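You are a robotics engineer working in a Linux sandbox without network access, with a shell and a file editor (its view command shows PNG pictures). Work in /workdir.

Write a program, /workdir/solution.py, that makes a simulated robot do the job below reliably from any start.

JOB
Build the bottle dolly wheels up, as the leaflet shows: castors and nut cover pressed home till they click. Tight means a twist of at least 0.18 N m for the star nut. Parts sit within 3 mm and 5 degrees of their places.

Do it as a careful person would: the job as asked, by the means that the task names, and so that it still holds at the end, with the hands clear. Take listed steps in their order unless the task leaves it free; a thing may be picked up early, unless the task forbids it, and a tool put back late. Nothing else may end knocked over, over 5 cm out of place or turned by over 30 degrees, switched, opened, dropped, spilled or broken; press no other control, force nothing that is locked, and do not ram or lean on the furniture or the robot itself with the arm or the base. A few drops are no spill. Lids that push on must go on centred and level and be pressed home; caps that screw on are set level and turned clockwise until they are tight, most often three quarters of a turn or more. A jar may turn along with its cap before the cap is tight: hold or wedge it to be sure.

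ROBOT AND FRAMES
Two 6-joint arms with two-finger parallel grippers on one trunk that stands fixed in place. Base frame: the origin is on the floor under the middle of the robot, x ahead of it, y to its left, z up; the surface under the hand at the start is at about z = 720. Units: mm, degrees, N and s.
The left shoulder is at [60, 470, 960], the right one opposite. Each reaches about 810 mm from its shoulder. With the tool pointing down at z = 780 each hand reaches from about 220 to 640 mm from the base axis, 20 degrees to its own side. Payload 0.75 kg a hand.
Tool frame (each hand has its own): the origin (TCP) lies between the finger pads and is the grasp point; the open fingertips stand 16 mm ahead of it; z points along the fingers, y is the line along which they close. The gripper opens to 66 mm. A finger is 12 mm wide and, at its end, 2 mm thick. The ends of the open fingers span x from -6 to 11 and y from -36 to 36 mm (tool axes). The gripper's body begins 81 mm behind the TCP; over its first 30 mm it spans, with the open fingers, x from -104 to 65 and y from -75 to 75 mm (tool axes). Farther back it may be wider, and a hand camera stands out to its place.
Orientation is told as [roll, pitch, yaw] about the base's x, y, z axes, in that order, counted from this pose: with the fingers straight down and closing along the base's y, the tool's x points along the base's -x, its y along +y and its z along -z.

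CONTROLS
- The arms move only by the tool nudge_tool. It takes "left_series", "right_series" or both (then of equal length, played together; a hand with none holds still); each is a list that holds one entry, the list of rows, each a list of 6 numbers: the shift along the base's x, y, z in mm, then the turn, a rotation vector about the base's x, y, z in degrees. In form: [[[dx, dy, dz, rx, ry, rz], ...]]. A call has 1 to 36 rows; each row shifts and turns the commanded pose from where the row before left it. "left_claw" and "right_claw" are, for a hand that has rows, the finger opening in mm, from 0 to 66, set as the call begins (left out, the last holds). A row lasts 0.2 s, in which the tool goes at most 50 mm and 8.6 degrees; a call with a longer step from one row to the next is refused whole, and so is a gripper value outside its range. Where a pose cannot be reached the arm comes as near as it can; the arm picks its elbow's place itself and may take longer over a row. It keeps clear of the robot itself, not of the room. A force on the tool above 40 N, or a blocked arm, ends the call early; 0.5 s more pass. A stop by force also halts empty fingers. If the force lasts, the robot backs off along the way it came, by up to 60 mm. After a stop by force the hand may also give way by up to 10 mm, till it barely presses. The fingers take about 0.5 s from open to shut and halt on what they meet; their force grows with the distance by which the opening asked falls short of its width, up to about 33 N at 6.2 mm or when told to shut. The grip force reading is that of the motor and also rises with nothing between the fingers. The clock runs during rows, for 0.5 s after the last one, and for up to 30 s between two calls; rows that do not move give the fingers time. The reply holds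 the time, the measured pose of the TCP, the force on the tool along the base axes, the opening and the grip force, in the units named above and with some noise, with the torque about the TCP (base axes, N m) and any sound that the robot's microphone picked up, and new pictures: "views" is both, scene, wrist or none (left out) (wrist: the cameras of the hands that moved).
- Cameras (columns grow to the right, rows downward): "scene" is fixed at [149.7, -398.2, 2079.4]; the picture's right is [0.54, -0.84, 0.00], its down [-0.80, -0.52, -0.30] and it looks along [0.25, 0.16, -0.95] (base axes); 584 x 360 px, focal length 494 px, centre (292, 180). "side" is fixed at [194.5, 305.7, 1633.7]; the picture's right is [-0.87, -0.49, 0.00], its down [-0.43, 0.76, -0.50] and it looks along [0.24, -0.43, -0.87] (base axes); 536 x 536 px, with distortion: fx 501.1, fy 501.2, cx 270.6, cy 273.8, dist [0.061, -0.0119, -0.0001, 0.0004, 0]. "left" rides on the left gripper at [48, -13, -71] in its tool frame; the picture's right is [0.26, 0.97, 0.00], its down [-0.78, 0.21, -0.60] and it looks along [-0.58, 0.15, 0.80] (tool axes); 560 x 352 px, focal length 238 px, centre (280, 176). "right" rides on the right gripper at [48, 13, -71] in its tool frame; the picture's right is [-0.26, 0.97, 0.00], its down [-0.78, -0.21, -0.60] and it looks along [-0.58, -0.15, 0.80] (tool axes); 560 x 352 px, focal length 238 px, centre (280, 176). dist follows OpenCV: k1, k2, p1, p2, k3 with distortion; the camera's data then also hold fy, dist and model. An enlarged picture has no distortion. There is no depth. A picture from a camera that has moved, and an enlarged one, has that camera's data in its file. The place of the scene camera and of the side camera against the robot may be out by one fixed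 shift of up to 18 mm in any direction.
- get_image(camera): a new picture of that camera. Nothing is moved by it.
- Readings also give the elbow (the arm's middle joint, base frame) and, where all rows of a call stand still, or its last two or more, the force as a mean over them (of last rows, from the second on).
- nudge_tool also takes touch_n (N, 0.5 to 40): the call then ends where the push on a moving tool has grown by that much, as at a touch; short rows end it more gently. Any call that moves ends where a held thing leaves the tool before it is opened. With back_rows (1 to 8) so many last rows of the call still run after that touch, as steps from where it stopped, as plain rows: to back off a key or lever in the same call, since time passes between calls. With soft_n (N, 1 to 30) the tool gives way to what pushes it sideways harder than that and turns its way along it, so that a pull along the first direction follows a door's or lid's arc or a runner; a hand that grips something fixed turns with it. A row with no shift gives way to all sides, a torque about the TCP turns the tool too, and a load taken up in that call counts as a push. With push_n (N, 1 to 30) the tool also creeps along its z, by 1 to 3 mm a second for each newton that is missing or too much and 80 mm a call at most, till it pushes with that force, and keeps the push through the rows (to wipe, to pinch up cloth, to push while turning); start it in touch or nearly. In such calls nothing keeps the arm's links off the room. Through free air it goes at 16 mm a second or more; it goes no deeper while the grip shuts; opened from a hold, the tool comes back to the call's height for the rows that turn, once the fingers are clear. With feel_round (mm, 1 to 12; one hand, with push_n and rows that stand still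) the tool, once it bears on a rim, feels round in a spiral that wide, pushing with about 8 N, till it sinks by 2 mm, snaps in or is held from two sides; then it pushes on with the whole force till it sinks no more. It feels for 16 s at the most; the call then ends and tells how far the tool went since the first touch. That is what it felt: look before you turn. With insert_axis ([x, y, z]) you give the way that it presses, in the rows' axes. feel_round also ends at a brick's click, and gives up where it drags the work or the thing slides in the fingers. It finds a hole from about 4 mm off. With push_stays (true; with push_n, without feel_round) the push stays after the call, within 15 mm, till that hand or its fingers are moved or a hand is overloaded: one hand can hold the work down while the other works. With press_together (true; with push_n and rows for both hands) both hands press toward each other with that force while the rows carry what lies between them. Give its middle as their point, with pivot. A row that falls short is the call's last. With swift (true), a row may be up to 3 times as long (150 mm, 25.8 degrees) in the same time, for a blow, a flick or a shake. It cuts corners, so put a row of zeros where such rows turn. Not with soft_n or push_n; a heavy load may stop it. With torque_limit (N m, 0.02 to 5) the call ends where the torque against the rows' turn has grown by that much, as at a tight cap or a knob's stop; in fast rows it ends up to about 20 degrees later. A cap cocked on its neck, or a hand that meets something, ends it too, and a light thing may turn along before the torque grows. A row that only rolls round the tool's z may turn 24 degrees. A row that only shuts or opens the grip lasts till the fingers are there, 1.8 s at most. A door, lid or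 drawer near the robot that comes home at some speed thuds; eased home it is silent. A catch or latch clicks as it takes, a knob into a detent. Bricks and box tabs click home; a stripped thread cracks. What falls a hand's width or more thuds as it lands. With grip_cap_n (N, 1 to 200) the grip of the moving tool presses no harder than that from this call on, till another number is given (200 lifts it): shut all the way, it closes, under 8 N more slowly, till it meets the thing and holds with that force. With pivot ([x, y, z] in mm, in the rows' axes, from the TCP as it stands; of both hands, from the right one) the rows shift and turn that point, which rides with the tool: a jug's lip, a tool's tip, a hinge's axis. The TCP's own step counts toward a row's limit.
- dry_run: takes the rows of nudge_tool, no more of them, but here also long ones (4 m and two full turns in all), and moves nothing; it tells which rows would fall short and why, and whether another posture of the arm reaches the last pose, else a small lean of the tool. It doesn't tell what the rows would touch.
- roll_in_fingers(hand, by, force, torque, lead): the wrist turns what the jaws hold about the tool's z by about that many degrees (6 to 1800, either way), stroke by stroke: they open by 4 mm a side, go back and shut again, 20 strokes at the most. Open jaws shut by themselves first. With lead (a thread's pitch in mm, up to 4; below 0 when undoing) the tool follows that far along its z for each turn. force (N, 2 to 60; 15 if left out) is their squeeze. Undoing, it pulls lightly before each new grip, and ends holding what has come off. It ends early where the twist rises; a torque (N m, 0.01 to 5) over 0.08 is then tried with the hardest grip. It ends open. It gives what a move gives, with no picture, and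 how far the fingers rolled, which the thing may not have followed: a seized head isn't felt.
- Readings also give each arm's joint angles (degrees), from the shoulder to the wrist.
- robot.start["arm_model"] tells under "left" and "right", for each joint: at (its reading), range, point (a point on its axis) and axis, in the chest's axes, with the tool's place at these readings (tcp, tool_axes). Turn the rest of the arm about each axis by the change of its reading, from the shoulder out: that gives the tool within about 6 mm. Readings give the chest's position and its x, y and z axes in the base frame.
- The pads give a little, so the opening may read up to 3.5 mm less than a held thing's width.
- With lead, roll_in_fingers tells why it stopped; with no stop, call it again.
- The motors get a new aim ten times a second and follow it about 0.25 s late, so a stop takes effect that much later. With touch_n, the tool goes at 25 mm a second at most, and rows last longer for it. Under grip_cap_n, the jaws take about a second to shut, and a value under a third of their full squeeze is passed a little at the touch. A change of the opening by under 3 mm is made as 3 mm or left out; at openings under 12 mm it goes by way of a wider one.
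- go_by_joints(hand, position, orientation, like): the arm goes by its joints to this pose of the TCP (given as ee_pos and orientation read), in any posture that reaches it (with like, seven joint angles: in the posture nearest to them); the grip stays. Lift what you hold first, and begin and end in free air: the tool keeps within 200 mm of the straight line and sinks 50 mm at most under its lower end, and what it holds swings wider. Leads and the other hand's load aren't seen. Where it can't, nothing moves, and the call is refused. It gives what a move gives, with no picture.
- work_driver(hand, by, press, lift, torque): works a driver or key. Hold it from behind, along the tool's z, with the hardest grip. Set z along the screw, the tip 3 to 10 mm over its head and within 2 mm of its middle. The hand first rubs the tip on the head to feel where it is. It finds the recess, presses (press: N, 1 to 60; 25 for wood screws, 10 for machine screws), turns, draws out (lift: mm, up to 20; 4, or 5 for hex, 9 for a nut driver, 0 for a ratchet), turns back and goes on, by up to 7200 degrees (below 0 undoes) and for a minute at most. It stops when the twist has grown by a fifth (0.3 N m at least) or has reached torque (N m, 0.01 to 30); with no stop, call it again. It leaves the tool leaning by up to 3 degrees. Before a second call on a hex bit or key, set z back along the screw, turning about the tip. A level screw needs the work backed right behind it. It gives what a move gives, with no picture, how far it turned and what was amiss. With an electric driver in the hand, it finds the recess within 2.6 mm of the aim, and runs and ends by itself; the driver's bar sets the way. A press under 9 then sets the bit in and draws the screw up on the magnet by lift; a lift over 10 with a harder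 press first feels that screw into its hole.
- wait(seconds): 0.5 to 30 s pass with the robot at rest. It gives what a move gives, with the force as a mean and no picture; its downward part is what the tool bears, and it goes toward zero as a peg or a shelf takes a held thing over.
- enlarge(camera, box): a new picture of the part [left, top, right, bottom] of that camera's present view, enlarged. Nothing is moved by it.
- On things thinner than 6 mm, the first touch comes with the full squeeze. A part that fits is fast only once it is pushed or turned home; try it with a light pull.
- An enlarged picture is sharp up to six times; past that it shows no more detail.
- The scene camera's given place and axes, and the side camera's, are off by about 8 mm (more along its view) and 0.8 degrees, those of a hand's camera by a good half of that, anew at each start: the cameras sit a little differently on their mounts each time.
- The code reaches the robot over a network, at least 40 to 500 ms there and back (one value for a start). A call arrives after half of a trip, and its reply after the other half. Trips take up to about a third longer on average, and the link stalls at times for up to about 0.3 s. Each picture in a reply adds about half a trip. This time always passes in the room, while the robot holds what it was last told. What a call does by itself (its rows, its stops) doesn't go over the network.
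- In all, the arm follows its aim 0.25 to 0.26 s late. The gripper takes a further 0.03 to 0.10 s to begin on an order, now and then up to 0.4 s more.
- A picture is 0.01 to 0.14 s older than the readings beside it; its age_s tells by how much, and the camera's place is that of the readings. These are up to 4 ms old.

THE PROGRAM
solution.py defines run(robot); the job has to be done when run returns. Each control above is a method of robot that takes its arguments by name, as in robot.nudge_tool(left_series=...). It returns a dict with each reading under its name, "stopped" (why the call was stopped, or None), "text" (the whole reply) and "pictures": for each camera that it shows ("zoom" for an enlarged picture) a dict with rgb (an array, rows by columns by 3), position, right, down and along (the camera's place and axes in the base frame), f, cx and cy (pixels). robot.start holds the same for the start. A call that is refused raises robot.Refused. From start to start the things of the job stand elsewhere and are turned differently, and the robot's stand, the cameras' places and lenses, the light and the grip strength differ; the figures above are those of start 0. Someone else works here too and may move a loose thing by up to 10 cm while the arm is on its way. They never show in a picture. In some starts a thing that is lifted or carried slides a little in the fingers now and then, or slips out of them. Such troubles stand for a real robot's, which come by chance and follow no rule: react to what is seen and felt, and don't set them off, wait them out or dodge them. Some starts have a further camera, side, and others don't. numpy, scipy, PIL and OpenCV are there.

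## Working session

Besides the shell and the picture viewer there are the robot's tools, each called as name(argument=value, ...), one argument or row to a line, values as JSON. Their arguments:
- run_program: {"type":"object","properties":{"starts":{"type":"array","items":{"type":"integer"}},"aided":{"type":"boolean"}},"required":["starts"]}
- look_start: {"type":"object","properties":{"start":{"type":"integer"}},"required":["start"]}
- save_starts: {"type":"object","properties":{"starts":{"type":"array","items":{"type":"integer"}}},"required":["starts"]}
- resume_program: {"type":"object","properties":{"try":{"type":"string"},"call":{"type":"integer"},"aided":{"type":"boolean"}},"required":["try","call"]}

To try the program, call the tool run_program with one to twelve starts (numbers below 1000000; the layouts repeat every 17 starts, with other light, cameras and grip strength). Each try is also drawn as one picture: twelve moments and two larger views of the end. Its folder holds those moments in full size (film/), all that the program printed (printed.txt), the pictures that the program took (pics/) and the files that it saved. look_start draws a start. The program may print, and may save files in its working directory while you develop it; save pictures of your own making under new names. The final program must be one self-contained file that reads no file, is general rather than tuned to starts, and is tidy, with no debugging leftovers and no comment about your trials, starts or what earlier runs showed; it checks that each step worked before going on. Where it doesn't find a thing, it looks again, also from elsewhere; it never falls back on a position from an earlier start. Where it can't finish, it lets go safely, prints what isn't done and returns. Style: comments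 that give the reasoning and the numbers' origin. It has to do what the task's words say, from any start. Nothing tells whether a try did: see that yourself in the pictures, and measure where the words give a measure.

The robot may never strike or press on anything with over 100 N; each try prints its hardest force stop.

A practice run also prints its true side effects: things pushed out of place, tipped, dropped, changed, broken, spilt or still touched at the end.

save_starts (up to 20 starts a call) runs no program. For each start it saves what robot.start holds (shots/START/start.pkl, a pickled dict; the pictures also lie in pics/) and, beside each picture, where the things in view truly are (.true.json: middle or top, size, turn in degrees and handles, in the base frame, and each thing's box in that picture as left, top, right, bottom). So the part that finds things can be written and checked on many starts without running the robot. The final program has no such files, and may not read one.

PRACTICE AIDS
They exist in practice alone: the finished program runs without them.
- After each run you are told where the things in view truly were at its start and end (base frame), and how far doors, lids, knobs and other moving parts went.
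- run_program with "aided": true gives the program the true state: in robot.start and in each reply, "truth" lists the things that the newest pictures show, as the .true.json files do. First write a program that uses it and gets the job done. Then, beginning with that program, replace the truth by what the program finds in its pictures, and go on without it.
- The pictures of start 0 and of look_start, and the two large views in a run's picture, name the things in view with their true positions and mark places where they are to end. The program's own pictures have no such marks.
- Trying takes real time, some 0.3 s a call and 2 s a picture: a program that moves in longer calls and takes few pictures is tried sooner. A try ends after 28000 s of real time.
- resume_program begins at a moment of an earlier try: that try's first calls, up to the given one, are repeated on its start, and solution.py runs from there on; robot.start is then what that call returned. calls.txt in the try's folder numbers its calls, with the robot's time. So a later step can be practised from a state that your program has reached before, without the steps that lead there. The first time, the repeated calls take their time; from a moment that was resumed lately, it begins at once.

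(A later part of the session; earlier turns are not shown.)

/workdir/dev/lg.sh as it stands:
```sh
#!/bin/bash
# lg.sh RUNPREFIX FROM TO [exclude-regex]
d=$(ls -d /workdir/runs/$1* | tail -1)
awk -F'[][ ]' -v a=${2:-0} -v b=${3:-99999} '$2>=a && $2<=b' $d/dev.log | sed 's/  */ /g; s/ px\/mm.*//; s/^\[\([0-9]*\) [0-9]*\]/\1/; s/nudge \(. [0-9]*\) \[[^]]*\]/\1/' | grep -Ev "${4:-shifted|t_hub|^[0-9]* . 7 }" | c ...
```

```bash
cd /workdir; W=150 dev/lg.sh 052_start132 195 345 | grep -v 'lined up' | grep -Ev '^[0-9]+ l 8 ' | head -170
```

```text
195 fit#103 t_dolly e0.83 w0.82 c0.89 s0.43 [319.7 -40.7 746.3] yaw 49.2 tilt 0.1
195 SEATED arm True [ 0.63 0.27 0.53 -0.07 0.46 -0.55]
195 STEP add arm 3 109s cpu 2s
195 CHECKPOINT add arm 3 195
195 > swing_dolly
195 > grasp left
197 fit#105 dolly e0.80 w0.79 c0.97 s0.87 [349.3 -5.6 746.6] yaw 49.1 tilt 0.6
200 fit#106 dolly e0.84 w0.80 c0.93 s0.61 [349.8 -6. 746.6] yaw 49.1 tilt 0.1
202 l 5 -> [432.4, 22.0, 743.1] F [0.5, -0.6, 1.5] M [0.04, -0.02, 0.02] w 43.9 
203 l 2 -> [431.5, 23.2, 739.3] F [-3.0, 3.7, 1.5] M [-0.01, 0.06, 0.05] w 43.9 
204 l 1 {'left_claw': 0.0} -> [431.6, 23.3, 739.2] F [-3.3, 3.7, 2.7] M [0.07, -0.07, 0.09] w 29.0 
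204 > slide left
205 l 18 -> [313.2, 22.7, 739.4] F [-2.9, 6.2, 1.9] M [-0.15, -0.04, -0.15] w 29.0 
205 > let_go left
206 l 3 -> [313.1, 22.7, 739.5] F [-0.1, -1.9, -1.6] M [-0.06, -0.04, -0.02] w 29.0 
207 l 1 {'left_claw': 45.0} -> [313.0, 22.7, 738.9] F [2.7, -3.6, -1.9] M [0.03, 0.06, 0.03] w 45.1 
208 l 6 -> [313.0, 25.0, 781.7] F [-0.1, 0.8, -2.9] M [-0.04, 0.01, -0.01] w 45.1 
209 l 9 {'left_claw': 66.0} -> [355.4, -16.4, 900.2] F [-1.0, 1.0, -2.1] M [-0.02, -0.09, -0.03] w 66.0 
210 fit#107 dolly e0.71 w0.65 c0.96 s0.91 [331.4 -60.4 744.4] yaw 131.3 tilt 1.2
211 > grasp left
212 l 9 {'left_claw': 66.0} -> [472.0, 239.3, 835.4] F [5.4, -3.5, -1.5] M [0.0, -0.02, 0.06] w 66.0 
213 fit#108 arm e0.72 w0.64 c0.98 s1.00 [444.3 243.1 735.6] yaw -81.5 tilt 1.9
214 fit#109 tray e0.70 w0.64 c1.00 s0.40 [443.4 245.4 726.9] yaw 8.4 tilt 0.0
215 l 16 {'left_claw': 44.0} -> [445.3, 251.6, 797.1] F [4.4, -2.7, -2.2] M [0.03, 0.04, -0.08] w 43.9 
216 fit#110 arm e0.79 w0.73 c0.99 s0.77 [444.6 243. 736.4] yaw -81.4 tilt 2.9
219 l 4 -> [444.2, 247.6, 743.1] F [0.2, 0.3, 2.0] M [0.05, 0.03, 0.0] w 43.9 
220 l 1 {'left_claw': 0.0} -> [444.1, 247.5, 742.7] F [1.0, -1.1, 4.4] M [0.19, 0.16, 0.02] w 29.0 
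222 fit#111 arm e0.79 w0.73 c1.00 s0.52 [442.5 245.4 773.5] yaw -82.0 tilt 1.7
222 > take_aim left arm
223 l 30 -> [415.3, 145.0, 795.6] F [-4.2, 3.7, 1.9] M [0.0, -0.03, 0.04] w 29.0 
224 fit#112 arm e0.78 w0.70 c0.90 s0.52 [418.2 150.9 788.8] yaw 59.6 tilt 0.9
225 fit#113 t_dolly e0.82 w0.81 c0.67 s0.39 [332.9 -60.8 746.1] yaw 131.2 tilt 0.0
225 mis [ 0.34 117.37 54.09 0.5 -0.73 0.36]
226 l 3 -> [413.6, 28.9, 790.3] F [-5.2, 6.4, 0.1] M [0.02, -0.06, -0.07] w 29.0 
229 fit#115 arm e0.77 w0.72 c0.89 s0.53 [416.6 35.8 760.4] yaw 59.1 tilt 0.4
230 fit#116 t_dolly24 e0.65 w0.60 c0.42 s0.21 [331. -62.8 745.6] yaw 131.5 tilt 0.1
230 mis [-1.78 2.57 26.34 -0.35 -0.16 -0.18]
232 fit#117 arm e0.75 w0.60 c0.89 s0.53 [415. 38.3 779. ] yaw 58.9 tilt 0.5
232 SETBACK lost track of the dolly
232 > find_again dolly
232 > search dolly
233 l 23 -> [261.3, 638.4, 1058.9] F [2.8, 1.7, 0.5] M [0.1, -0.03, -0.07] w 29.0 
235 fit#118 dolly e0.71 w0.63 c0.97 s1.00 [331.2 -60.4 745.7] yaw 130.8 tilt 0.0
235 > take_aim left arm
236 l 22 -> [413.4, 144.6, 793.0] F [-2.3, 3.2, 1.4] M [-0.01, 0.07, 0.1] w 29.0 
237 fit#119 arm e0.78 w0.70 c0.90 s0.52 [416.2 150.3 786.3] yaw 58.9 tilt 0.6
238 fit#120 t_dolly e0.82 w0.81 c0.69 s0.38 [333. -60.8 746.2] yaw 131.1 tilt 0.0
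238 mis [ -2.22 117.06 51.82 0.52 0.09 -0.38]
239 l 3 -> [412.3, 31.0, 788.2] F [-4.6, 6.6, -0.7] M [0.03, -0.01, -0.06] w 29.0 
243 fit#122 arm e0.77 w0.70 c0.89 s0.54 [417.7 34.3 762.3] yaw 59.4 tilt 0.5
244 fit#123 t_dolly e0.69 w0.66 c0.42 s0.21 [330.6 -64.7 744.6] yaw 131.4 tilt 0.0
244 mis [ 2.18 4.46 29.63 -0.41 -0.34 -0.16]
249 fit#125 arm e0.75 w0.66 c0.88 s0.54 [414.9 31.5 761.2] yaw 59.8 tilt 0.1
250 fit#126 t_dolly e0.66 w0.61 c0.41 s0.20 [330.8 -62.9 745.3] yaw 131.3 tilt 0.0
250 mis [-0.39 1.63 28.42 0.11 -0.03 0.25]
252 fit#127 arm e0.74 w0.61 c0.88 s0.55 [413.1 34.6 778.8] yaw 59.8 tilt 1.0
252 SETBACK lost track of the dolly
252 > find_again dolly
252 > search dolly
253 l 24 -> [262.7, 638.3, 1058.7] F [2.4, 1.8, 0.2] M [0.09, -0.02, -0.07] w 29.0 
255 fit#128 dolly e0.71 w0.63 c0.97 s1.00 [331.2 -60.4 745.7] yaw 130.8 tilt 0.0
255 > take_aim left arm
256 l 22 -> [411.6, 142.1, 792.8] F [-4.5, 2.8, 0.9] M [-0.01, 0.01, 0.11] w 29.0 
257 fit#129 arm e0.77 w0.67 c0.90 s0.52 [414.7 147.6 785.9] yaw 58.7 tilt 1.0
258 fit#130 t_dolly e0.82 w0.81 c0.67 s0.36 [333. -60.6 746.2] yaw 131.2 tilt 0.0
258 mis [ -3.88 114.38 51.2 0.93 0.36 -0.63]
259 l 3 -> [410.9, 31.5, 787.4] F [-5.0, 6.3, 0.0] M [-0.04, -0.04, -0.08] w 29.0 
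266 fit#132 arm e0.78 w0.71 c0.89 s0.55 [416.9 35.6 761.6] yaw 59.0 tilt 0.3
267 fit#133 t_dolly e0.68 w0.63 c0.41 s0.20 [331.1 -63. 745.4] yaw 131.6 tilt 0.1
267 mis [ 0.83 4.14 27.97 -0.06 -0.29 -0.73]
273 fit#135 arm e0.77 w0.68 c0.88 s0.54 [414.4 33.7 760.9] yaw 60.0 tilt 0.3
274 fit#136 t_dolly e0.66 w0.62 c0.42 s0.21 [330.9 -64.1 744.8] yaw 131.6 tilt 0.0
274 mis [-1.08 1.88 27.17 0.24 -0.07 0.23]
276 fit#137 arm e0.74 w0.62 c0.88 s0.55 [412.4 36.5 779. ] yaw 60.0 tilt 0.8
276 SETBACK lost track of the dolly
276 > find_again dolly
276 > search dolly
277 l 23 -> [263.3, 640.8, 1058.4] F [2.3, 2.8, -0.2] M [0.0, -0.03, -0.1] w 29.0 
279 fit#138 dolly e0.71 w0.63 c0.97 s1.00 [331.1 -60.5 745.7] yaw 130.8 tilt 0.0
279 > take_aim left arm
280 l 22 -> [412.6, 144.8, 790.7] F [-4.6, 3.6, 0.7] M [0.02, -0.02, 0.07] w 29.0 
281 fit#139 arm e0.79 w0.72 c0.91 s0.54 [415.2 150.2 783.8] yaw 58.7 tilt 0.5
282 fit#140 t_dolly e0.82 w0.80 c0.69 s0.38 [332.8 -60.8 746.1] yaw 131.2 tilt 0.0
282 mis [ -3.19 117.05 49.49 0.38 0.18 -0.61]
283 l 3 -> [412.0, 31.1, 785.9] F [-5.0, 6.1, 0.8] M [0.05, -0.06, -0.06] w 29.0 
287 fit#142 arm e0.77 w0.68 c0.89 s0.55 [417.5 34.6 761.8] yaw 59.2 tilt 0.2
288 fit#143 t_dolly e0.68 w0.64 c0.42 s0.20 [330.9 -64.2 744.9] yaw 131.4 tilt 0.0
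288 mis [ 1.43 4.41 28.95 -0.2 0.03 -0.4 ]
290 fit#145 arm e0.76 w0.67 c0.88 s0.54 [415.1 31.4 762.6] yaw 59.6 tilt 0.2
291 fit#146 t_dolly e0.66 w0.62 c0.44 s0.20 [330.6 -64.2 744.7] yaw 131.4 tilt 0.0
291 mis [-0.56 0.98 29.63 -0.09 -0.2 0.05]
293 fit#147 arm e0.75 w0.65 c0.89 s0.55 [413.6 33.8 781.7] yaw 59.6 tilt 0.5
293 SETBACK lost track of the dolly
293 > find_again dolly
293 > search dolly
294 l 24 -> [262.5, 640.2, 1059.7] F [2.7, 2.1, 0.8] M [0.08, -0.05, -0.06] w 29.0 
296 fit#148 dolly e0.71 w0.64 c0.97 s1.00 [331.2 -60.5 745.7] yaw 130.8 tilt 0.0
296 > take_aim left arm
297 l 22 -> [414.6, 143.8, 792.3] F [-4.3, 3.3, 1.2] M [0.05, 0.06, 0.09] w 29.0 
298 fit#149 arm e0.78 w0.70 c0.90 s0.55 [417.3 149. 785.4] yaw 58.8 tilt 1.1
299 fit#150 t_dolly e0.83 w0.82 c0.70 s0.38 [333. -60.7 745.8] yaw 131.1 tilt 0.0
299 mis [ -1.26 115.84 51.23 0.93 0.57 -0.49]
300 l 3 -> [411.6, 31.3, 789.4] F [-4.8, 6.3, 0.1] M [0.04, 0.01, -0.01] w 29.0 
304 fit#152 arm e0.77 w0.67 c0.89 s0.55 [418. 34.6 763.1] yaw 59.3 tilt 0.1
305 fit#153 t_dolly e0.69 w0.65 c0.43 s0.20 [330.9 -63.7 745. ] yaw 131.4 tilt 0.1
305 mis [ 2.02 3.93 29.99 0.07 -0.06 -0.26]
307 fit#155 arm e0.77 w0.68 c0.89 s0.55 [414.6 31.8 761.7] yaw 59.3 tilt 0.4
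308 fit#156 t_dolly e0.69 w0.64 c0.40 s0.20 [331. -63.5 745.3] yaw 131.5 tilt 0.0
308 mis [-1.38 0.94 28.31 -0.16 -0.37 -0.39]
310 l 6 -> [411.0, 28.5, 764.8] F [0.3, 0.2, -3.0] M [-0.04, -0.01, 0.01] w 29.0 
311 fit#158 arm e0.78 w0.73 c0.88 s0.54 [413.6 34.1 758.5] yaw 59.5 tilt 0.2
311 ENTER arm [-1.5 0. ] False [ 0.39 -0.6 20.81 -0.71 -0.68 -0.35]
314 fit#159 arm e0.76 w0.68 c0.88 s0.54 [414.8 32.9 761.7] yaw 59.9 tilt 0.2
315 fit#160 t_dolly e0.68 w0.65 c0.43 s0.20 [330.1 -62.3 745.1] yaw 131.7 tilt 0.0
315 mis [ 0.41 0.26 28.53 0.18 0.15 0.04]
317 fit#162 arm e0.77 w0.68 c0.88 s0.54 [412.8 33.7 760.3] yaw 59.9 tilt 0.1
318 fit#163 t_dolly e0.68 w0.64 c0.42 s0.20 [330.1 -61.8 745.4] yaw 131.9 tilt 0.0
318 mis [-1.43 0.5 26.81 0.11 0.08 -0.1 ]
320 l 6 -> [409.9, 30.4, 765.7] F [2.0, -2.6, -3.0] M [-0.02, -0.03, 0.02] w 29.0 
321 fit#165 arm e0.79 w0.73 c0.88 s0.54 [412.5 36.1 759.6] yaw 60.0 tilt 0.5
321 ENTER arm [-1.5 0. ] False [-0.25 -0.23 20.71 -0.2 -0.11 -0.05]
325 fit#166 arm e0.77 w0.65 c0.89 s0.54 [414.2 33.2 762.5] yaw 59.7 tilt 0.1
326 fit#167 t_dolly e0.70 w0.65 c0.42 s0.19 [330.1 -59.9 746. ] yaw 131.8 tilt 0.0
326 mis [-0.27 -1.8 28.45 0.14 0.06 -0.22]
328 fit#169 arm e0.78 w0.69 c0.89 s0.54 [414.7 35.3 761.4] yaw 59.8 tilt 0.1
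329 fit#170 t_dolly e0.69 w0.66 c0.41 s0.20 [330. -60.6 745.8] yaw 131.9 tilt 0.0
329 mis [ 0.57 0.82 27.51 0.15 0.06 -0.25]
331 fit#172 arm e0.78 w0.71 c0.89 s0.54 [414.8 34.4 760.9] yaw 60.0 tilt 0.1
332 fit#173 t_dolly e0.69 w0.65 c0.41 s0.20 [330. -60.8 745.6] yaw 131.9 tilt 0.0
332 mis [ 0.7 0.07 27.32 -0.04 -0.14 -0.1 ]
334 fit#175 arm e0.78 w0.71 c0.88 s0.54 [414.7 35.9 748. ] yaw 60.1 tilt 0.4
335 fit#176 t_dolly e0.82 w0.78 c0.48 s0.20 [330.3 -60.3 746.2] yaw 131.9 tilt 0.0
335 mis [ 0.39 1.03 13.36 0.17 -0.33 0.09]
335 ENTER arm [0.1 0. ] True [ 0.39 1.03 13.36 0.17 -0.33 0.09]
336 l 5 -> [411.7, 30.6, 741.9] F [-2.0, 2.5, 4.9] M [-0.14, 0.24, -0.12] w 29.0 
336 > slide left
337 l 22 -> [290.3, -12.8, 740.6] F [-4.3, 7.3, 3.7] M [-0.17, -0.12, -0.25] w 29.0 
337 > let_go left
338 l 2 -> [290.3, -12.8, 740.6] F [3.6, -6.0, 2.5] M [0.04, 0.15, -0.13] w 29.0 
339 l 1 {'left_claw': 45.0} -> [289.8, -11.4, 739.4] F [1.1, -3.7, -1.9] M [0.08, -0.01, 0.03] w 45.1 
340 > confirm left arm arm
341 fit#178 arm e0.80 w0.78 c0.99 s0.64 [286.2 -8.6 732.9] yaw 156.3 tilt 1.0
342 fit#179 t_dolly e0.77 w0.70 c0.87 s0.50 [388.4 -82.5 745.9] yaw -132.8 tilt 0.1
342 SEATED arm True [ 0.44 -0.07 -0.77 -0.64 -0.62 0.4 ]
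342 STEP add arm 4 448s cpu 12s
342 CHECKPOINT add arm 4 342
342 > grasp left
344 fit#181 arm e0.77 w0.70 c0.98 s0.96 [333.3 227.2 735.8] yaw -81.5 tilt 2.9
345 fit#182 tray e0.69 w0.64 c1.00 s0.45 [444.5 245.5 726.3] yaw 8.5 tilt 0.0
```

```bash
cd /workdir; cat dev/fits.py | head -40; python3 dev/fits.py 052_start132 '[113,116,153,176]' 2
```

```text
import sys,glob,cv2,numpy as np
run=sorted(glob.glob('/workdir/runs/%s*'%sys.argv[1]))[-1]; F=sorted(glob.glob(run+'/fits/*.jpg'))
want=eval(sys.argv[2]) if len(sys.argv)>2 else None
F=[f for f in F if want is None or (want in f if isinstance(want,str) else int(f.split('/')[-1].split('_')[0]) in want)]
cols=int(sys.argv[3]) if len(sys.argv)>3 else 6; W=min(1700//cols,840); H=W*352//560
M=np.zeros(((len(F)+cols-1)//cols*H,cols*W,3),np.uint8)
for k,f in enumerate(F): M[k//cols*H:k//cols*H+H,k%cols*W:k%cols*W+W]=cv2.resize(cv2.imread(f),(W,H),interpolation=cv2.INTER_AREA if W<560 else cv2.INTER_CUBIC)
cv2.imwrite('/workdir/view/a.png',M); print(run,len(F))
/workdir/runs/052_start132 4
```

View /workdir/view/a.png

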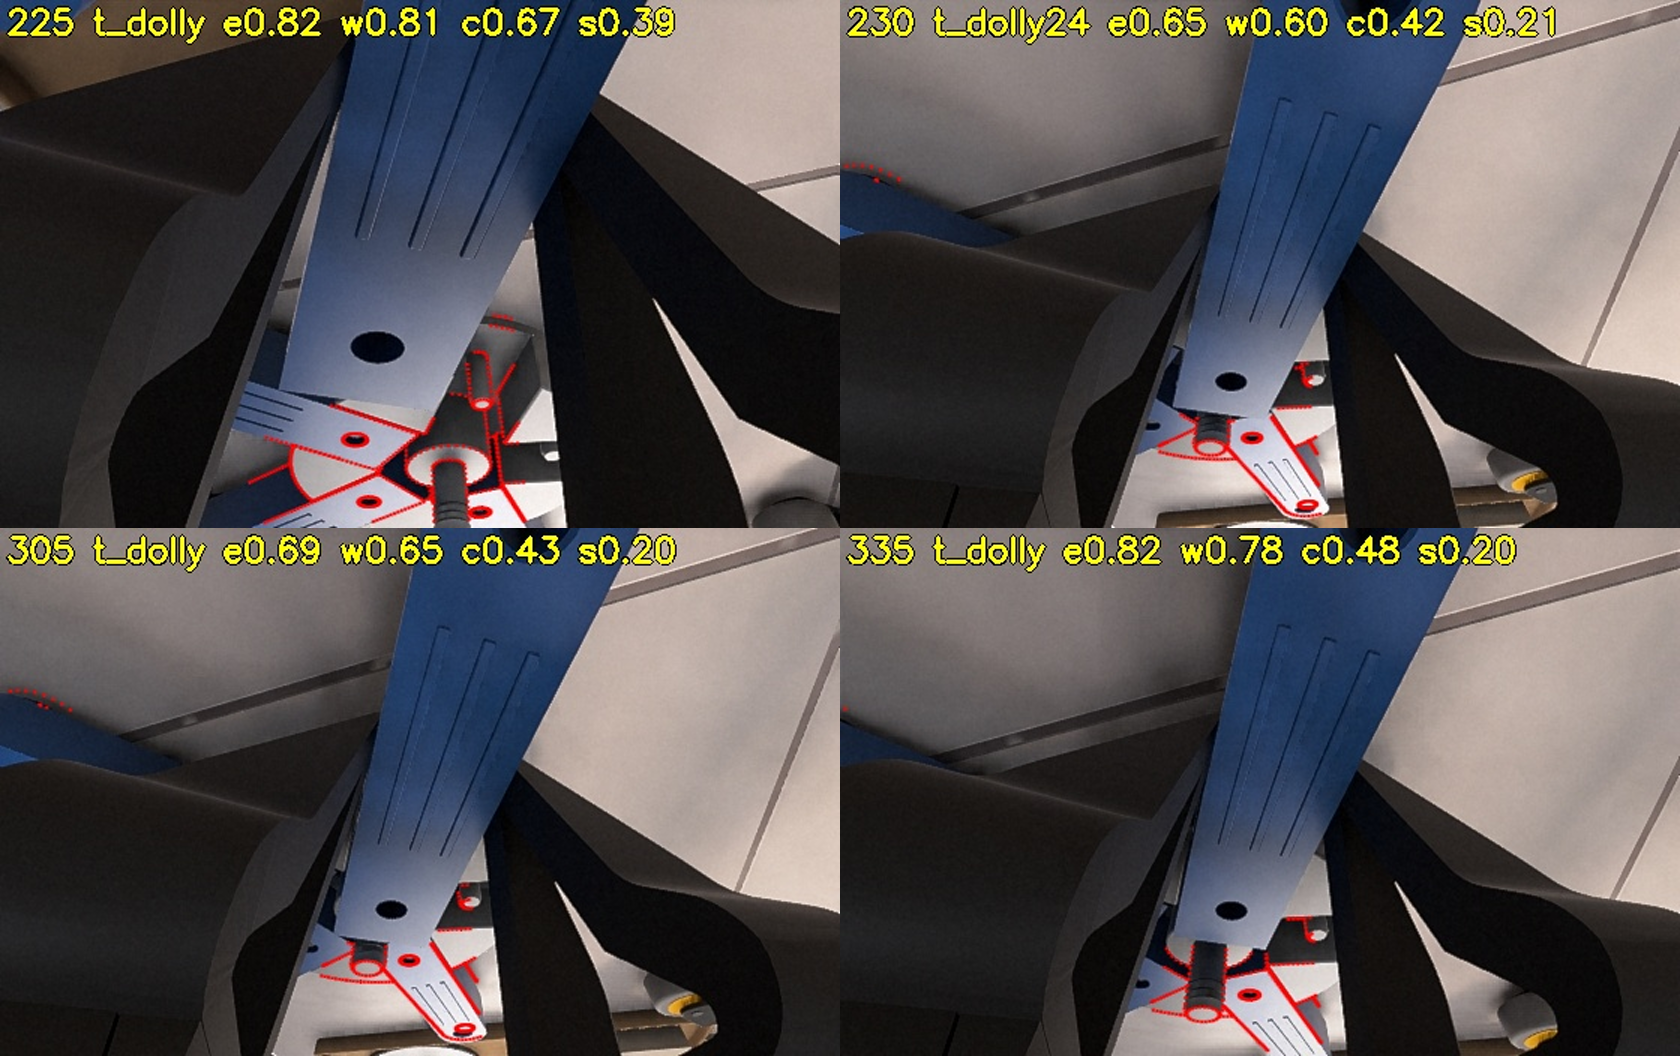

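```bash
cd /workdir; cat src/d_vision.py
```

```text
# ---------------------------------------------------------------------------------------------
# Vision: parts are found by matching their models' edges and colours to a picture.
# ---------------------------------------------------------------------------------------------

SUNLIGHT = np.array([1.9, 1.75, 1.6])  # red, green and blue in a patch of sun, against the shade


def ramp(value, low, high):
    return np.clip((value - low) / (high - low), 0, 1)


def camera_pose(data):
    u, _, v = np.linalg.svd(np.array([data['right'], data['down'], data['along']]).T)
    return pose(data['position'], u @ v)


def sample(image, pixels):
    pixels = pixels.astype(np.float32)
    return cv2.remap(image, pixels[..., 0], pixels[..., 1], cv2.INTER_LINEAR,
                     borderMode=cv2.BORDER_REPLICATE)


class View:
    """A camera's lens and pose, and the (shape, pose) pairs that may be in the way of what is
    looked for."""

    def __init__(self, data, camera, blockers=()):
        self.pose, self.blockers = camera, list(blockers)
        self.f, self.centre = data['f'], np.array([data['cx'], data['cy']]) - 0.5
        self.size = np.array(data['rgb'].shape[1::-1])

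    def project(self, points):
        v = (points - self.pose[:3, 3]) @ self.pose[:3, :3]
        return v[..., :2] / np.maximum(v[..., 2:], 1e-3) * self.f + self.centre

    def shows(self, points):
        """Which of the points are in the frame and not hidden."""
        pixels = self.project(points)
        free = ((pixels > 3) & (pixels < self.size - 4)).all(1)
        for shape, where in self.blockers:
            back = inv(where)
            free[free] = ~shape.hides(place(back, self.pose[:3, 3]), place(back, points[free]), 0.8)
        return free

    def scale(self, point):
        """Pixels per mm at a point."""
        return self.f / max((point - self.pose[:3, 3]) @ self.pose[:3, 2], 1)


class Picture(View):
    """A view with its undistorted image. The data's white is the colour in which this camera
    sees the grey hub, once that is known."""

    def __init__(self, data, camera, blockers=()):
        super().__init__(data, camera, blockers)
        self.rgb, self.white = data['rgb'], data.get('white')
        self.smooth = cv2.GaussianBlur(self.rgb.astype(np.float32) + 8, (0, 0), 0.8)
        # On a log scale an edge is as strong in shade as in sunlight.
        self.log = cv2.GaussianBlur(np.log(self.rgb.astype(np.float32) + 25), (0, 0), 0.8)

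    def colours(self):
        return self.paints(self.smooth)

    def paints(self, rgb, lighting=1.0):
        """For each paint, how well these colours suit it. Against the hub's grey, the warmth is about
        -0.35 for blue, 0.07 for the wood, 0.24 for the trays and 0.55 for yellow."""
        white, cast = (135, 0.15) if self.white is None else (self.white, 0)
        r, g, b = np.moveaxis(rgb / np.float32(white * lighting), -1, 0)
        warmth, gold, light = (r - b) / (r + b), (g - b) / (g + b), (r + g + b) / 3
        neutral = ramp(np.abs(warmth - 0.01) - cast, 0.15, 0.07)
        glare = 0.12 * ramp(rgb[..., 0], 225, 255)
        return {'yellow': ramp(gold + glare, 0.18, 0.28) * ramp(r, 0.45, 0.7),
                'blue': ramp(warmth, -0.06, -0.16),
                'brown': ramp(warmth, 0.12, 0.18) * ramp(gold, 0.27, 0.21),
                'wood': ramp(warmth, 0.0, 0.04) * ramp(warmth, 0.18, 0.12) * ramp(light, 0.3, 0.5),
                'dark': ramp(light, 0.9, 0.62) * ramp(np.abs(warmth), 0.22, 0.13),
                'tyre': neutral * ramp(light, 0.3, 0.5) * ramp(light, 1.5, 1.2),
                'grey': neutral * ramp(light, 0.4, 0.65)}

    def skin_pixels(self, shape, where):
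        """The skin samples that show, and where."""
        index = shape.visible_skin(place(inv(where), self.pose[:3, 3]))
        index = index[self.shows(place(where, shape.skin[index]))]
        return index, self.project(place(where, shape.skin[index]))

    def tint(self, shape, where):
        return np.median(sample(self.smooth, self.skin_pixels(shape, where)[1][None])[0], 0)

    def behind(self, blockers):
        """The same picture, knowing of more things in the way."""
        picture = copy.copy(self)
        picture.blockers = self.blockers + list(blockers)
        return picture


def offset(a, b, centre):
    """Shift and turn, about the body's point centre, that take pose b to pose a."""
    return np.r_[place(a, centre) - place(b, centre), rotvec(a[:3, :3] @ b[:3, :3].T)]


def moved(t, step, centre):
    return shifted(turned(t, step[3:], place(t, centre)), step[:3])


class Sighting:
    """A fitted pose. edges and colour are the shares of the visible edges and surface that the
    picture bears out, and weakest is that share among the edges of the worst direction. seen is the
    share of the edges that were in view, and information is the inverse covariance of the pose
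    that the picture alone gives."""

    def __init__(self, where, edges=0.0, weakest=0.0, colour=0.0, seen=0.0, information=None):
        self.pose, self.edges, self.weakest, self.colour, self.seen = where, edges, weakest, colour, seen
        self.information = information

    @property
    def score(self):
        return (2 * self.edges + self.colour) / 3


def edge_evidence(picture, shape, where, width):
    """Searches a band along each visible model edge for steps in brightness. Returns the places of
    the steps (pixels), their strengths (0 to 1), how a change of pose moves each edge, each
    sample's length and direction in the picture, and the share of the edges in view."""
    index = shape.visible_edges(place(inv(where), picture.pose[:3, 3]))
    free = picture.shows(place(where, shape.points[index]))
    seen = shape.lengths[index][free].sum() / max(shape.lengths[index].sum(), 1e-9)
    index = index[free]
    if len(index) < 12:
        return None
    points = place(where, shape.points[index])
    pixels = picture.project(points)
    along = (picture.project(points + 0.1 * shape.tangents[index] @ where[:3, :3].T) - pixels) * 10
    lengths, along = np.linalg.norm(along, axis=1) * shape.lengths[index], unit(along)
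    across = along[:, ::-1] * [1, -1]
    reach = int(2.5 * width + 4)
    steps = np.arange(-reach, reach + 1)
    line = pixels[:, None] + steps[:, None] * across[:, None]
    profile = sum(sample(picture.log, line + k * along[:, None]) for k in (-1.5, 0, 1.5)) / 3
    slope = np.linalg.norm(profile[:, 2:] - profile[:, :-2], axis=2) / 2
    a, b, c = slope[:, :-2], slope[:, 1:-1], slope[:, 2:]
    peak = (b > a) & (b >= c)
    places = steps[2:-2] + peak * 0.5 * (a - c) / np.minimum(a - 2 * b + c, -1e-9)
    # 0.03 a pixel is over the grain; but the wider the band, the more grains would outvote an edge.
    strengths = peak * b ** 2 / (b ** 2 + 0.03 ** 2 * width ** 1.3)
    v = place(inv(picture.pose), points)
    pull = np.c_[across, -np.sum(across * v[:, :2], 1) / v[:, 2]] * picture.f / v[:, 2:]
    pull = pull @ picture.pose[:3, :3].T
    jacobian = np.c_[pull, np.radians(np.cross(points - place(where, shape.centre), pull))]
    return places, strengths, jacobian, lengths, heading(along), seen


def colour_match(picture, shape, where):
    """How well a shape's paints suit the picture. It may lie in the sun and the hub in shade, or the
    other way round; but a match that needs such an excuse counts for less."""
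    index, pixels = picture.skin_pixels(shape, where)
    if len(index) == 0:
        return 0.0
    # A face that is seen at a slant mirrors the light, so it counts for less.
    facing = np.sum(shape.skin_normals[index] * unit(place(inv(where), picture.pose[:3, 3]) - shape.skin[index]), 1)
    rgb, matches = sample(picture.smooth, pixels[None])[0], []
    for lighting, trust in ((1.0, 1.0), (SUNLIGHT, 0.7), (1 / SUNLIGHT, 0.7)):
        shares, weights = [0.0], [1e-3]
        for paint, suits in picture.paints(rgb, lighting).items():
            own = shape.skin_colours[index] == paint
            if own.any():
                shares.append(np.average(suits[own], weights=facing[own] ** 2))
                weights.append(own.sum() ** 0.5)  # small patches tell as much as they can
        matches.append(trust * np.average(shares, weights=weights))
    return max(matches)


def fit(picture, shape, where, spread, prior=None, capture=4.0):
    """Fits a pose to the picture's edges, from at most about capture mm off. The edges pull
    first from afar and then from ever nearer. spread is the doubt about the prior pose: six
    standard deviations along and about the base's axes, or a covariance."""
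    prior = where if prior is None else prior
    spread = np.asarray(spread, float)
    stiffness = np.diag(spread ** -2) if spread.ndim == 1 else np.linalg.inv(spread)
    skin = place(where, shape.skin)
    middle = skin[np.linalg.norm(picture.project(skin) - picture.size / 2, axis=1).argmin()]
    widest = np.clip(capture * picture.scale(middle) / 1.5, 1.5, 14)
    for width in np.geomspace(widest, 1.0, 2 + int(np.log(widest) / np.log(1.7))):
        evidence = edge_evidence(picture, shape, where, width)
        if evidence is None:
            return Sighting(where)
        places, strengths, jacobian, lengths, directions, seen = evidence
        pull_back, step = stiffness @ offset(prior, where, shape.centre), np.zeros(6)
        for _ in range(6):
            votes = strengths * np.exp(-0.5 * ((places - (jacobian @ step)[:, None]) / width) ** 2)
            total = votes.sum(1)
            # Errors along an edge go together: count one measurement for every 20 pixels.
            weights = total / (total + 0.3) * lengths / 20 / (0.7 * width) ** 2
            information = jacobian.T @ (jacobian * weights[:, None])
            targets = np.sum(votes * places, 1) / (total + 1e-9)
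            step = np.linalg.solve(information + stiffness, jacobian.T @ (weights * targets) + pull_back)
        where = moved(where, step, shape.centre)
    support = (strengths * np.exp(-0.5 * ((places - (jacobian @ step)[:, None]) / 1.2) ** 2)).max(1)
    support /= shape.crispness
    bins = lengths * (np.cos(np.radians(directions - np.arange(0, 180, 30)[:, None])) ** 4 + 0.02)
    return Sighting(where, np.average(support, weights=lengths), np.min(bins @ support / bins.sum(1)),
                    colour_match(picture, shape, where), seen, information)


def castor_from_behind(picture, guesses, spread):
    """A good guess for a castor that is seen from behind. Only a few close and parallel edges then
    tell its turn about the axle, and a plain fit catches the wrong ones. So the wheel is fitted by
    itself, and the fork's back edge is sought round it. Glare may make the fork as light as the
    ground; but it looks even from side to side, and the steel collar beyond it does not."""
    where = max((fit(picture.behind([(FORK, guess)]), WHEEL, guess, spread) for guess in guesses),
                key=lambda sighting: sighting.score).pose
    turns = pose(AXLE, ry(np.arange(-30, 30, 0.2))) @ pose(-AXLE)
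    for settled in (False, True):
        where = fit(picture, CASTOR.shape, where, spread, capture=0).pose if settled else where
        lines = np.array([place(where @ turn, box((-12,), range(-10, 11), (25.4,))) for turn in turns])
        uneven = np.log(2 + np.abs(np.diff(sample(picture.smooth, picture.project(lines)), axis=1)).mean((1, 2)))
        where = where @ turns[10 + np.convolve(uneven, [1] * 10 + [0] + [-1] * 10, 'valid').argmax()]
    return where


def plan_features(picture, centre, height, half, grain):
    """The picture as seen on a level plane at this height, in cells of grain mm: eight layers
    for edges by their direction, then one for each paint."""
    ticks = np.arange(-half, half + 1) * grain
    grid = np.stack([*np.meshgrid(ticks + centre[0], ticks + centre[1], indexing='ij'),
                     np.full((len(ticks),) * 2, height)], -1)
    pixels = picture.project(grid)
    blur = max(0.3, 0.4 * grain * picture.scale(np.r_[centre[:2], height]))
    plan = sample(cv2.GaussianBlur(picture.log, (0, 0), blur), pixels)
    gx, gy = cv2.Sobel(plan, -1, 0, 1) / 8, cv2.Sobel(plan, -1, 1, 0) / 8
    energy = np.sum(gx * gx + gy * gy, 2) + 0.04 ** 2
    c, s = np.sum(gx * gx - gy * gy, 2) / energy, np.sum(2 * gx * gy, 2) / energy
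    edges = [np.maximum(c * np.cos(a) + s * np.sin(a), 0) ** 2 for a in np.arange(8) * np.pi / 4]
    edges = np.array([cv2.GaussianBlur(cv2.dilate(e.astype(np.float32), None), (0, 0), 0.8) for e in edges])
    paints = [sample(cv2.GaussianBlur(p, (0, 0), blur), pixels) for p in picture.colours.values()]
    # Print and clutter have edges in all directions, so only the excess in one direction counts.
    layers = np.concatenate([1.5 * (edges - 0.7 * edges.mean(0)), paints]).astype(np.float32)
    coarse = grid[::4, ::4]
    free = picture.shows(coarse.reshape(-1, 3)).reshape(coarse.shape[:2])
    hidden = ~np.kron(free, np.ones((4, 4), bool))[:len(ticks), :len(ticks)]
    layers[:8, hidden], layers[8:, hidden] = 0.15, 0.3
    return layers


def template(picture, shape, where, height, grain):
    """The layers, cells (from the shape's centre) and weights at which plan_features should be
    high when the shape has this pose."""
    eye, middle = picture.pose[:3, 3], place(where, shape.centre)
    edges, skin, paints, weights = shape.sketch(place(inv(where), eye))

    def on_plane(points):
        points = place(where, points)
        return (eye + (points - eye) * (height - eye[2]) / (points[:, 2:] - eye[2]) - middle)[:, :2]

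    spots = on_plane(shape.points[edges])
    ways = heading(on_plane(shape.points[edges] + 0.1 * shape.tangents[edges]) - spots) + 90
    layers = np.r_[np.round(ways / 22.5) % 8, 8 + paints].astype(int)
    cells = np.round(np.vstack([spots, on_plane(shape.skin[skin])]) / grain).astype(int)
    return layers, cells, np.r_[np.full(len(edges), 0.6 / len(edges)), 0.4 * weights].astype(np.float32)


def sweep(picture, shape, stances, centre, reach, count):
    """Tries each stance (a pose, of which the turn and height count) at every place within
    reach of centre, and returns the count best as (score, pose)."""
    grain = np.clip(shape.radius / 22, 1.0, 2.5)
    height = np.mean([place(s, shape.centre)[2] for s in stances])
    # One template serves for a tile so small that the view's direction changes by 10 degrees.
    distance = np.linalg.norm(picture.pose[:3, 3] - [*centre[:2], height])
    tiles = int(np.ceil(reach / (0.18 * distance)))
    span = int(np.ceil(reach / tiles / grain / 2)) * 2
    rim = int(2.2 * shape.radius / grain)
    half = span + rim
    i, j = (a.ravel() for a in np.meshgrid(*[np.arange(-span, span + 1, 2 if reach > 15 else 1)] * 2))
    found = []
    for tile in itertools.product((np.arange(tiles) * 2 + 1 - tiles) * reach / tiles, repeat=2):
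        middle = np.r_[np.asarray(centre[:2]) + tile, height]
        corners = middle + box((-span * grain, 0, span * grain), (-span * grain, 0, span * grain), (0,))
        if not picture.shows(corners).any():
            continue
        layers, side = plan_features(picture, middle, height, half, grain).ravel(), 2 * half + 1
        best, which, poses = np.full(len(i), -1.0), np.zeros(len(i), int), []
        for k, stance in enumerate(stances):
            poses.append(shifted(stance, [*(middle - place(stance, shape.centre))[:2], 0]))
            kinds, cells, weights = template(picture, shape, poses[-1], height, grain)
            cells = np.clip(cells, -rim, rim) + half
            scores = layers[(i * side + j)[:, None] + ((kinds * side + cells[:, 0]) * side + cells[:, 1])] @ weights
            top = scores.argmax()
            found.append((scores[top], shifted(poses[k], [i[top] * grain, j[top] * grain, 0])))
            which[scores > best], best = k, np.maximum(best, scores)
        for _ in range(count):
            top = best.argmax()
            found.append((best[top], shifted(poses[which[top]], [i[top] * grain, j[top] * grain, 0])))
            best[np.hypot(i - i[top], j - j[top]) * grain < 14] = -1
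    return sorted(found, key=lambda f: -f[0])
```

```bash
cd /workdir; grep -n 'stopped' runs/052_start119/dev.log | cut -c1-250 | head; W=130 dev/lg.sh 052_start119 335 470 | grep -v 'lined up' | grep -Ev '^[0-9]+ l 8 |fit#' | head -120
```

```text
970:[648 1142] TEXT stopped in row 4 (right hand): the force on the tool passed its limit at 42 N (the readings are from after the stop); the commanded pose is now the measured one
971:[648 1142]    nudge r 4 [-3.1 -5.5 -8.1 -1.1  0.7  1.8]  -> [474.8, -112.5, 796.5] F [-0.3, -0.5, 5.2] M [0.06, 0.06, 0.03] w 26.1 stopped in row 4 (right hand): the force on the tool passed its limit at 42 N (the readings are from after the stop
1284:[788 1397] TEXT stopped in row 4 (right hand): the held thing left the tool; the commanded pose is now the measured one
1285:[788 1397]    nudge r 28 [-382.5  261.1   25.7   48.4  -69.5   94.2]  -> [655.7, -276.5, 855.6] F [-8.9, -0.7, 0.5] M [0.07, -0.04, 0.02] w 0.0 stopped in row 4 (right hand): the held thing left the tool; the commanded pose is now the measured o
336 mis [ 0.23 3.46 33.79 -0.58 -0.51 0.62]
342 mis [-1.09 -0.37 30.21 0.02 -0.02 0.19]
346 mis [-2.51 0.98 27.98 0.11 0.22 0.16]
349 mis [-3.4 3.45 12.27 0.22 0.38 0.11]
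350 l 3 -> [432.8, -19.2, 755.2] F [0.7, -1.2, 0.1] M [0.09, 0.03, 0.02] w 28.9 
352 mis [-3.04 2.98 11.13 0.07 0.29 0.02]
353 l 6 -> [431.6, -17.6, 763.2] F [3.1, -4.1, -3.4] M [-0.05, -0.03, -0.01] w 28.9 
354 ENTER arm [-1.5 0. ] False [-3.04 2.98 11.13 0.07 0.29 0.02]
358 mis [ 0.42 -1.09 25.18 -1.87 -0.61 -0.16]
362 mis [-0.39 0.84 28.55 -0.2 0.03 0.19]
364 l 6 -> [433.3, -21.1, 773.4] F [3.1, -4.4, -4.2] M [0.03, -0.07, 0.03] w 28.9 
365 ENTER arm [-1.5 0. ] False [-0.31 -0.86 20.68 -0.65 -0.21 0.18]
369 mis [ 0. -0.08 26.92 -0.05 -0.06 -0.2 ]
371 l 6 -> [433.4, -20.8, 772.2] F [4.0, -4.3, -2.9] M [-0.05, -0.07, 0.01] w 28.9 
372 ENTER arm [0.1 0. ] False [ 0.73 -2.43 20.4 -0.66 -0.4 -0.14]
375 mis [-1.61 2.65 29.08 -0.06 -0.01 -0.15]
378 mis [-2.93 3.56 12.37 0.18 -0.05 -0.08]
379 l 3 -> [431.6, -17.3, 757.2] F [-2.3, 2.1, 1.4] M [0.06, 0.07, 0.0] w 28.9 
381 mis [-2.75 3.4 9.63 0.17 -0.02 -0.12]
382 l 5 -> [429.7, -14.3, 761.9] F [6.4, -8.0, -4.2] M [-0.05, 0.0, -0.03] w 28.9 
383 ENTER arm [-3.1 0. ] False [-2.75 3.4 9.63 0.17 -0.02 -0.12]
383 > take_aim left arm
384 l 5 -> [484.9, 14.2, 854.9] F [0.8, -0.7, -3.5] M [0.01, -0.07, 0.01] w 28.9 
386 mis [ 55.63 28.85 105.91 1.44 1.05 -0.26]
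387 l 3 -> [426.9, -8.3, 789.9] F [6.4, -7.4, -2.9] M [0.04, 0.04, -0.02] w 28.9 
390 mis [-1.95 4.07 28.5 -0.69 -0.49 0.84]
394 mis [ 0.07 1.35 28.51 0.06 -0.09 0.14]
396 l 6 -> [432.8, -15.0, 777.0] F [4.9, -5.7, -3.3] M [-0.03, -0.04, 0.02] w 28.9 
397 ENTER arm [-1.5 1.2] False [ 1.81 -0.9 22.6 -0.55 -0.63 0.14]
403 mis [-1.57 0.85 27.8 0.06 -0.04 0.1 ]
405 l 6 -> [430.4, -16.0, 775.8] F [5.5, -7.2, -3.5] M [0.03, 0.05, 0.01] w 28.9 
406 ENTER arm [-1.5 -1.2] False [-0.35 -1.59 20.45 -0.58 -0.46 -0.01]
412 mis [ 1.41 -1.45 29.15 -0.05 0.1 0.13]
415 ENTER arm [1.3 0. ] False [ 2.81 -3.6 22.39 -0.63 -0.47 0.07]
422 mis [-1.64 3.78 28.22 -0.25 0.18 0.07]
427 mis [-3.37 3.52 26.14 -0.02 0.09 -0.31]
430 mis [-3.01 3.8 14.85 -0.28 -0.16 -0.34]
431 l 3 -> [429.5, -11.9, 759.7] F [-2.8, 3.2, 2.3] M [-0.01, 0.01, 0.03] w 28.9 
433 mis [-3.07 3.72 9.83 -0.16 0.11 -0.39]
434 l 5 -> [428.3, -10.6, 766.4] F [5.7, -7.4, -2.8] M [-0.04, 0.05, 0.0] w 28.9 
435 ENTER arm [-4.3 0. ] False [-3.07 3.72 9.83 -0.16 0.11 -0.39]
435 SETBACK the arm would not go onto its seat
435 > take_aim left arm
436 l 5 -> [483.1, 18.7, 856.8] F [-0.7, -0.1, -2.4] M [0.02, -0.03, 0.04] w 28.9 
438 mis [ 55.84 29.5 106.72 0.47 0.95 -0.84]
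439 l 3 -> [422.4, -4.3, 790.5] F [6.3, -7.2, -2.6] M [-0.04, 0.04, -0.01] w 28.9 
445 mis [-3.5 5.31 28.58 -0.09 -0.23 0.54]
449 mis [-1.51 1.1 27.93 -0.17 0.43 0.13]
452 mis [-2.27 2.01 12.11 -0.03 0.38 0.33]
452 ENTER arm [-1.5 0. ] True [-2.27 2.01 12.11 -0.03 0.38 0.33]
453 l 5 -> [428.8, -11.5, 750.3] F [-4.6, 5.7, 5.5] M [-0.16, -0.08, -0.01] w 28.9 
453 > slide left
454 l 3 -> [439.8, -23.0, 750.4] F [-7.7, 8.1, 4.5] M [-0.21, -0.05, -0.04] w 28.9 
454 > let_go left
455 l 2 -> [439.8, -23.0, 750.5] F [-1.1, 1.8, 0.4] M [-0.1, -0.18, 0.05] w 28.9 
456 l 1 {'left_claw': 44.9} -> [439.6, -22.4, 749.1] F [3.6, -4.5, 0.4] M [0.01, 0.08, 0.05] w 44.9 
457 l 6 -> [434.4, -11.5, 787.0] F [6.0, -8.3, -2.5] M [-0.01, -0.06, 0.03] w 44.9 
457 > confirm left arm arm
459 SEATED arm True [-2.53 -0.86 -0.24 -1.16 -0.25 2.2 ]
459 STEP add arm 5 503s cpu 10s
459 CHECKPOINT add arm 5 459
460 l 25 -> [261.2, 639.2, 1059.2] F [2.8, 2.5, 1.8] M [0.08, -0.02, -0.03] w 44.9 
461 r 18 {'right_claw': 66.0} -> [499.7, -170.4, 979.5] F [-6.5, -3.6, -2.0] M [-0.03, -0.1, 0.05] w 65.9 
463 > grasp right
464 r 8 {'right_claw': 66.0} -> [445.7, -371.3, 829.8] F [4.5, 0.9, -1.8] M [-0.01, 0.04, -0.08] w 65.9 
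467 r 4 {'right_claw': 56.0} -> [427.2, -357.6, 798.4] F [5.2, 1.0, -1.2] M [0.02, 0.03, 0.06] w 55.8 
469 r 9 -> [429.4, -360.8, 758.7] F [-0.1, -0.7, 1.9] M [-0.04, 0.05, 0.0] w 55.8 
470 r 8 -> [431.4, -358.7, 759.6] F [0.7, 0.3, 1.4] M [-0.04, 0.08, 0.0] w 55.8 
```

```bash
cd /workdir; W=130 dev/lg.sh 052_start119 325 366 'xxxx' | grep -v 'lined up' | grep -Ev '^[0-9]+ l 8 ' | head -60;  W=130 dev/lg.sh 052_start119 457 463 'xxxx'
```

```text
326 l 5 -> [520.7, 224.0, 744.3] F [1.2, -0.6, 1.9] M [0.03, 0.05, 0.04] w 44.1 
326 shifted [ 1.51 5.65 -26.75 -0.04 0.06 -0.12]
327 l 1 {'left_claw': 0.0} -> [520.4, 224.6, 743.5] F [-1.4, 0.1, 2.7] M [-0.15, -0.04, 0.09] w 28.9 
329 fit#142 arm e0.78 w0.71 c1.00 s0.44 [518.4 218.7 767.2] yaw -95.0 tilt 2.1
329 > take_aim left arm
330 l 21 -> [506.8, 25.9, 856.5] F [-7.7, 6.7, -1.4] M [-0.01, -0.07, 0.05] w 28.9 
331 fit#143 arm e0.78 w0.71 c1.00 s0.45 [506.5 26.2 846.1] yaw 114.8 tilt 0.9
332 fit#144 t_dolly e0.80 w0.72 c0.94 s0.38 [ 482.3 -104.9 746.1] yaw -26.4 tilt 0.2
332 fit#145 t_hub e0.83 w0.74 c0.93 s0.37 [470.5 -99.5 746.1] yaw -27.8 tilt 0.2
332 mis [ 74.15 46.13 111.5 0.91 -0.48 -1.34]
333 l 3 -> [430.1, -16.3, 787.8] F [6.5, -7.5, -3.5] M [-0.01, 0.03, -0.04] w 28.9 
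335 fit#146 arm e0.76 w0.70 c1.00 s0.44 [431.4 -19.1 767.6] yaw 116.1 tilt 0.8
336 fit#147 t_dolly e0.70 w0.60 c0.89 s0.13 [ 481.5 -107.7 746.1] yaw -27.1 tilt 0.0
336 fit#148 t_hub e0.49 w0.28 c0.98 s0.03 [ 469.9 -101.4 746.1] yaw -28.5 tilt 0.0
336 mis [ 0.23 3.46 33.79 -0.58 -0.51 0.62]
341 fit#149 arm e0.74 w0.66 c1.00 s0.44 [431.2 -22.9 764.3] yaw 115.6 tilt 0.0
342 fit#150 t_dolly25 e0.71 w0.60 c0.89 s0.14 [ 482.1 -107.7 745.8] yaw -27.1 tilt 0.0
342 fit#151 t_hub e0.73 w0.63 c0.97 s0.05 [ 471.1 -100.6 745.9] yaw -28.6 tilt 0.0
342 mis [-1.09 -0.37 30.21 0.02 -0.02 0.19]
345 fit#152 arm e0.75 w0.69 c1.00 s0.44 [431.3 -21.4 762. ] yaw 115.6 tilt 0.3
346 fit#153 t_dolly e0.73 w0.63 c0.90 s0.15 [ 483.7 -107.5 745.6] yaw -27.2 tilt 0.0
346 fit#154 t_hub e0.84 w0.84 c1.00 s0.05 [ 472.4 -101.3 745.6] yaw -28.6 tilt 0.0
346 mis [-2.51 0.98 27.98 0.11 0.22 0.16]
347 l 7 -> [432.4, -19.1, 756.3] F [-2.1, 2.7, 0.9] M [0.07, 0.03, 0.04] w 28.9 
347 shifted [ -0.02 1.48 -15.84 0.22 0.12 0.02]
348 fit#155 arm e0.77 w0.73 c1.00 s0.44 [431.2 -19.8 746.1] yaw 115.6 tilt 0.4
349 fit#156 t_dolly e0.76 w0.71 c0.84 s0.20 [ 484.4 -108.5 745.4] yaw -27.1 tilt 0.0
349 fit#157 t_hub e0.75 w0.71 c0.84 s0.10 [ 473.2 -103.3 745.4] yaw -28.4 tilt 0.0
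349 mis [-3.4 3.45 12.27 0.22 0.38 0.11]
350 l 3 -> [432.8, -19.2, 755.2] F [0.7, -1.2, 0.1] M [0.09, 0.03, 0.02] w 28.9 
350 shifted [ 0.44 -0.1 -1.1 -0.06 -0.2 -0.08]
351 fit#158 arm e0.78 w0.73 c1.00 s0.44 [431.5 -20.2 744.9] yaw 115.5 tilt 0.3
352 fit#159 t_dolly e0.76 w0.71 c0.80 s0.20 [ 484.2 -108.4 745.4] yaw -27.1 tilt 0.0
352 fit#160 t_hub e0.76 w0.75 c0.75 s0.10 [ 473.1 -103.2 745.4] yaw -28.5 tilt 0.0
352 mis [-3.04 2.98 11.13 0.07 0.29 0.02]
353 l 6 -> [431.6, -17.6, 763.2] F [3.1, -4.1, -3.4] M [-0.05, -0.03, -0.01] w 28.9 
354 fit#161 arm e0.76 w0.70 c1.00 s0.45 [430.3 -18.3 753.1] yaw 115.4 tilt 1.2
354 ENTER arm [-1.5 0. ] False [-3.04 2.98 11.13 0.07 0.29 0.02]
357 fit#162 arm e0.74 w0.68 c1.00 s0.45 [433.9 -22.2 757.1] yaw 115.4 tilt 2.0
358 fit#163 t_dolly e0.75 w0.73 c0.92 s0.16 [ 483.2 -106.5 745.3] yaw -27.0 tilt 0.0
358 fit#164 t_hub e0.77 w0.73 c0.98 s0.07 [ 471.8 -101.1 745.3] yaw -28.1 tilt 0.0
358 mis [ 0.42 -1.09 25.18 -1.87 -0.61 -0.16]
361 fit#165 arm e0.74 w0.68 c1.00 s0.45 [432.9 -20.4 761.6] yaw 115.6 tilt 0.2
362 fit#166 t_dolly e0.71 w0.70 c0.93 s0.16 [ 483.1 -106.6 744.9] yaw -27.1 tilt 0.0
362 fit#167 t_hub e0.73 w0.68 c1.00 s0.07 [ 471.6 -101.1 744.9] yaw -28.2 tilt 0.0
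362 mis [-0.39 0.84 28.55 -0.2 0.03 0.19]
363 shifted [-0. -1.54 -8.23 -0.45 -0.24 -0.01]
364 l 6 -> [433.3, -21.1, 773.4] F [3.1, -4.4, -4.2] M [0.03, -0.07, 0.03] w 28.9 
365 fit#168 arm e0.74 w0.68 c1.00 s0.47 [433. -21.5 759.3] yaw 115.5 tilt 0.4
365 ENTER arm [-1.5 0. ] False [-0.31 -0.86 20.68 -0.65 -0.21 0.18]
457 l 6 -> [434.4, -11.5, 787.0] F [6.0, -8.3, -2.5] M [-0.01, -0.06, 0.03] w 44.9 
457 > confirm left arm arm
458 fit#226 arm e0.77 w0.76 c0.99 s0.71 [439.5 -23.5 733.7] yaw 114.7 tilt 1.3
459 fit#227 t_dolly e0.78 w0.74 c0.92 s0.44 [ 487.6 -110.2 746.1] yaw -29.8 tilt 0.1
459 fit#228 t_hub e0.78 w0.73 c0.94 s0.25 [ 476.4 -104.1 746.1] yaw -30.3 tilt 0.1
459 SEATED arm True [-2.53 -0.86 -0.24 -1.16 -0.25 2.2 ]
459 STEP add arm 5 503s cpu 10s
459 CHECKPOINT add arm 5 459
460 l 25 -> [261.2, 639.2, 1059.2] F [2.8, 2.5, 1.8] M [0.08, -0.02, -0.03] w 44.9 
461 r 18 {'right_claw': 66.0} -> [499.7, -170.4, 979.5] F [-6.5, -3.6, -2.0] M [-0.03, -0.1, 0.05] w 65.9 
462 fit#229 dolly e0.65 w0.58 c0.93 s0.85 [ 487.2 -109.7 744.7] yaw -30.0 tilt 0.7
463 > grasp right
```

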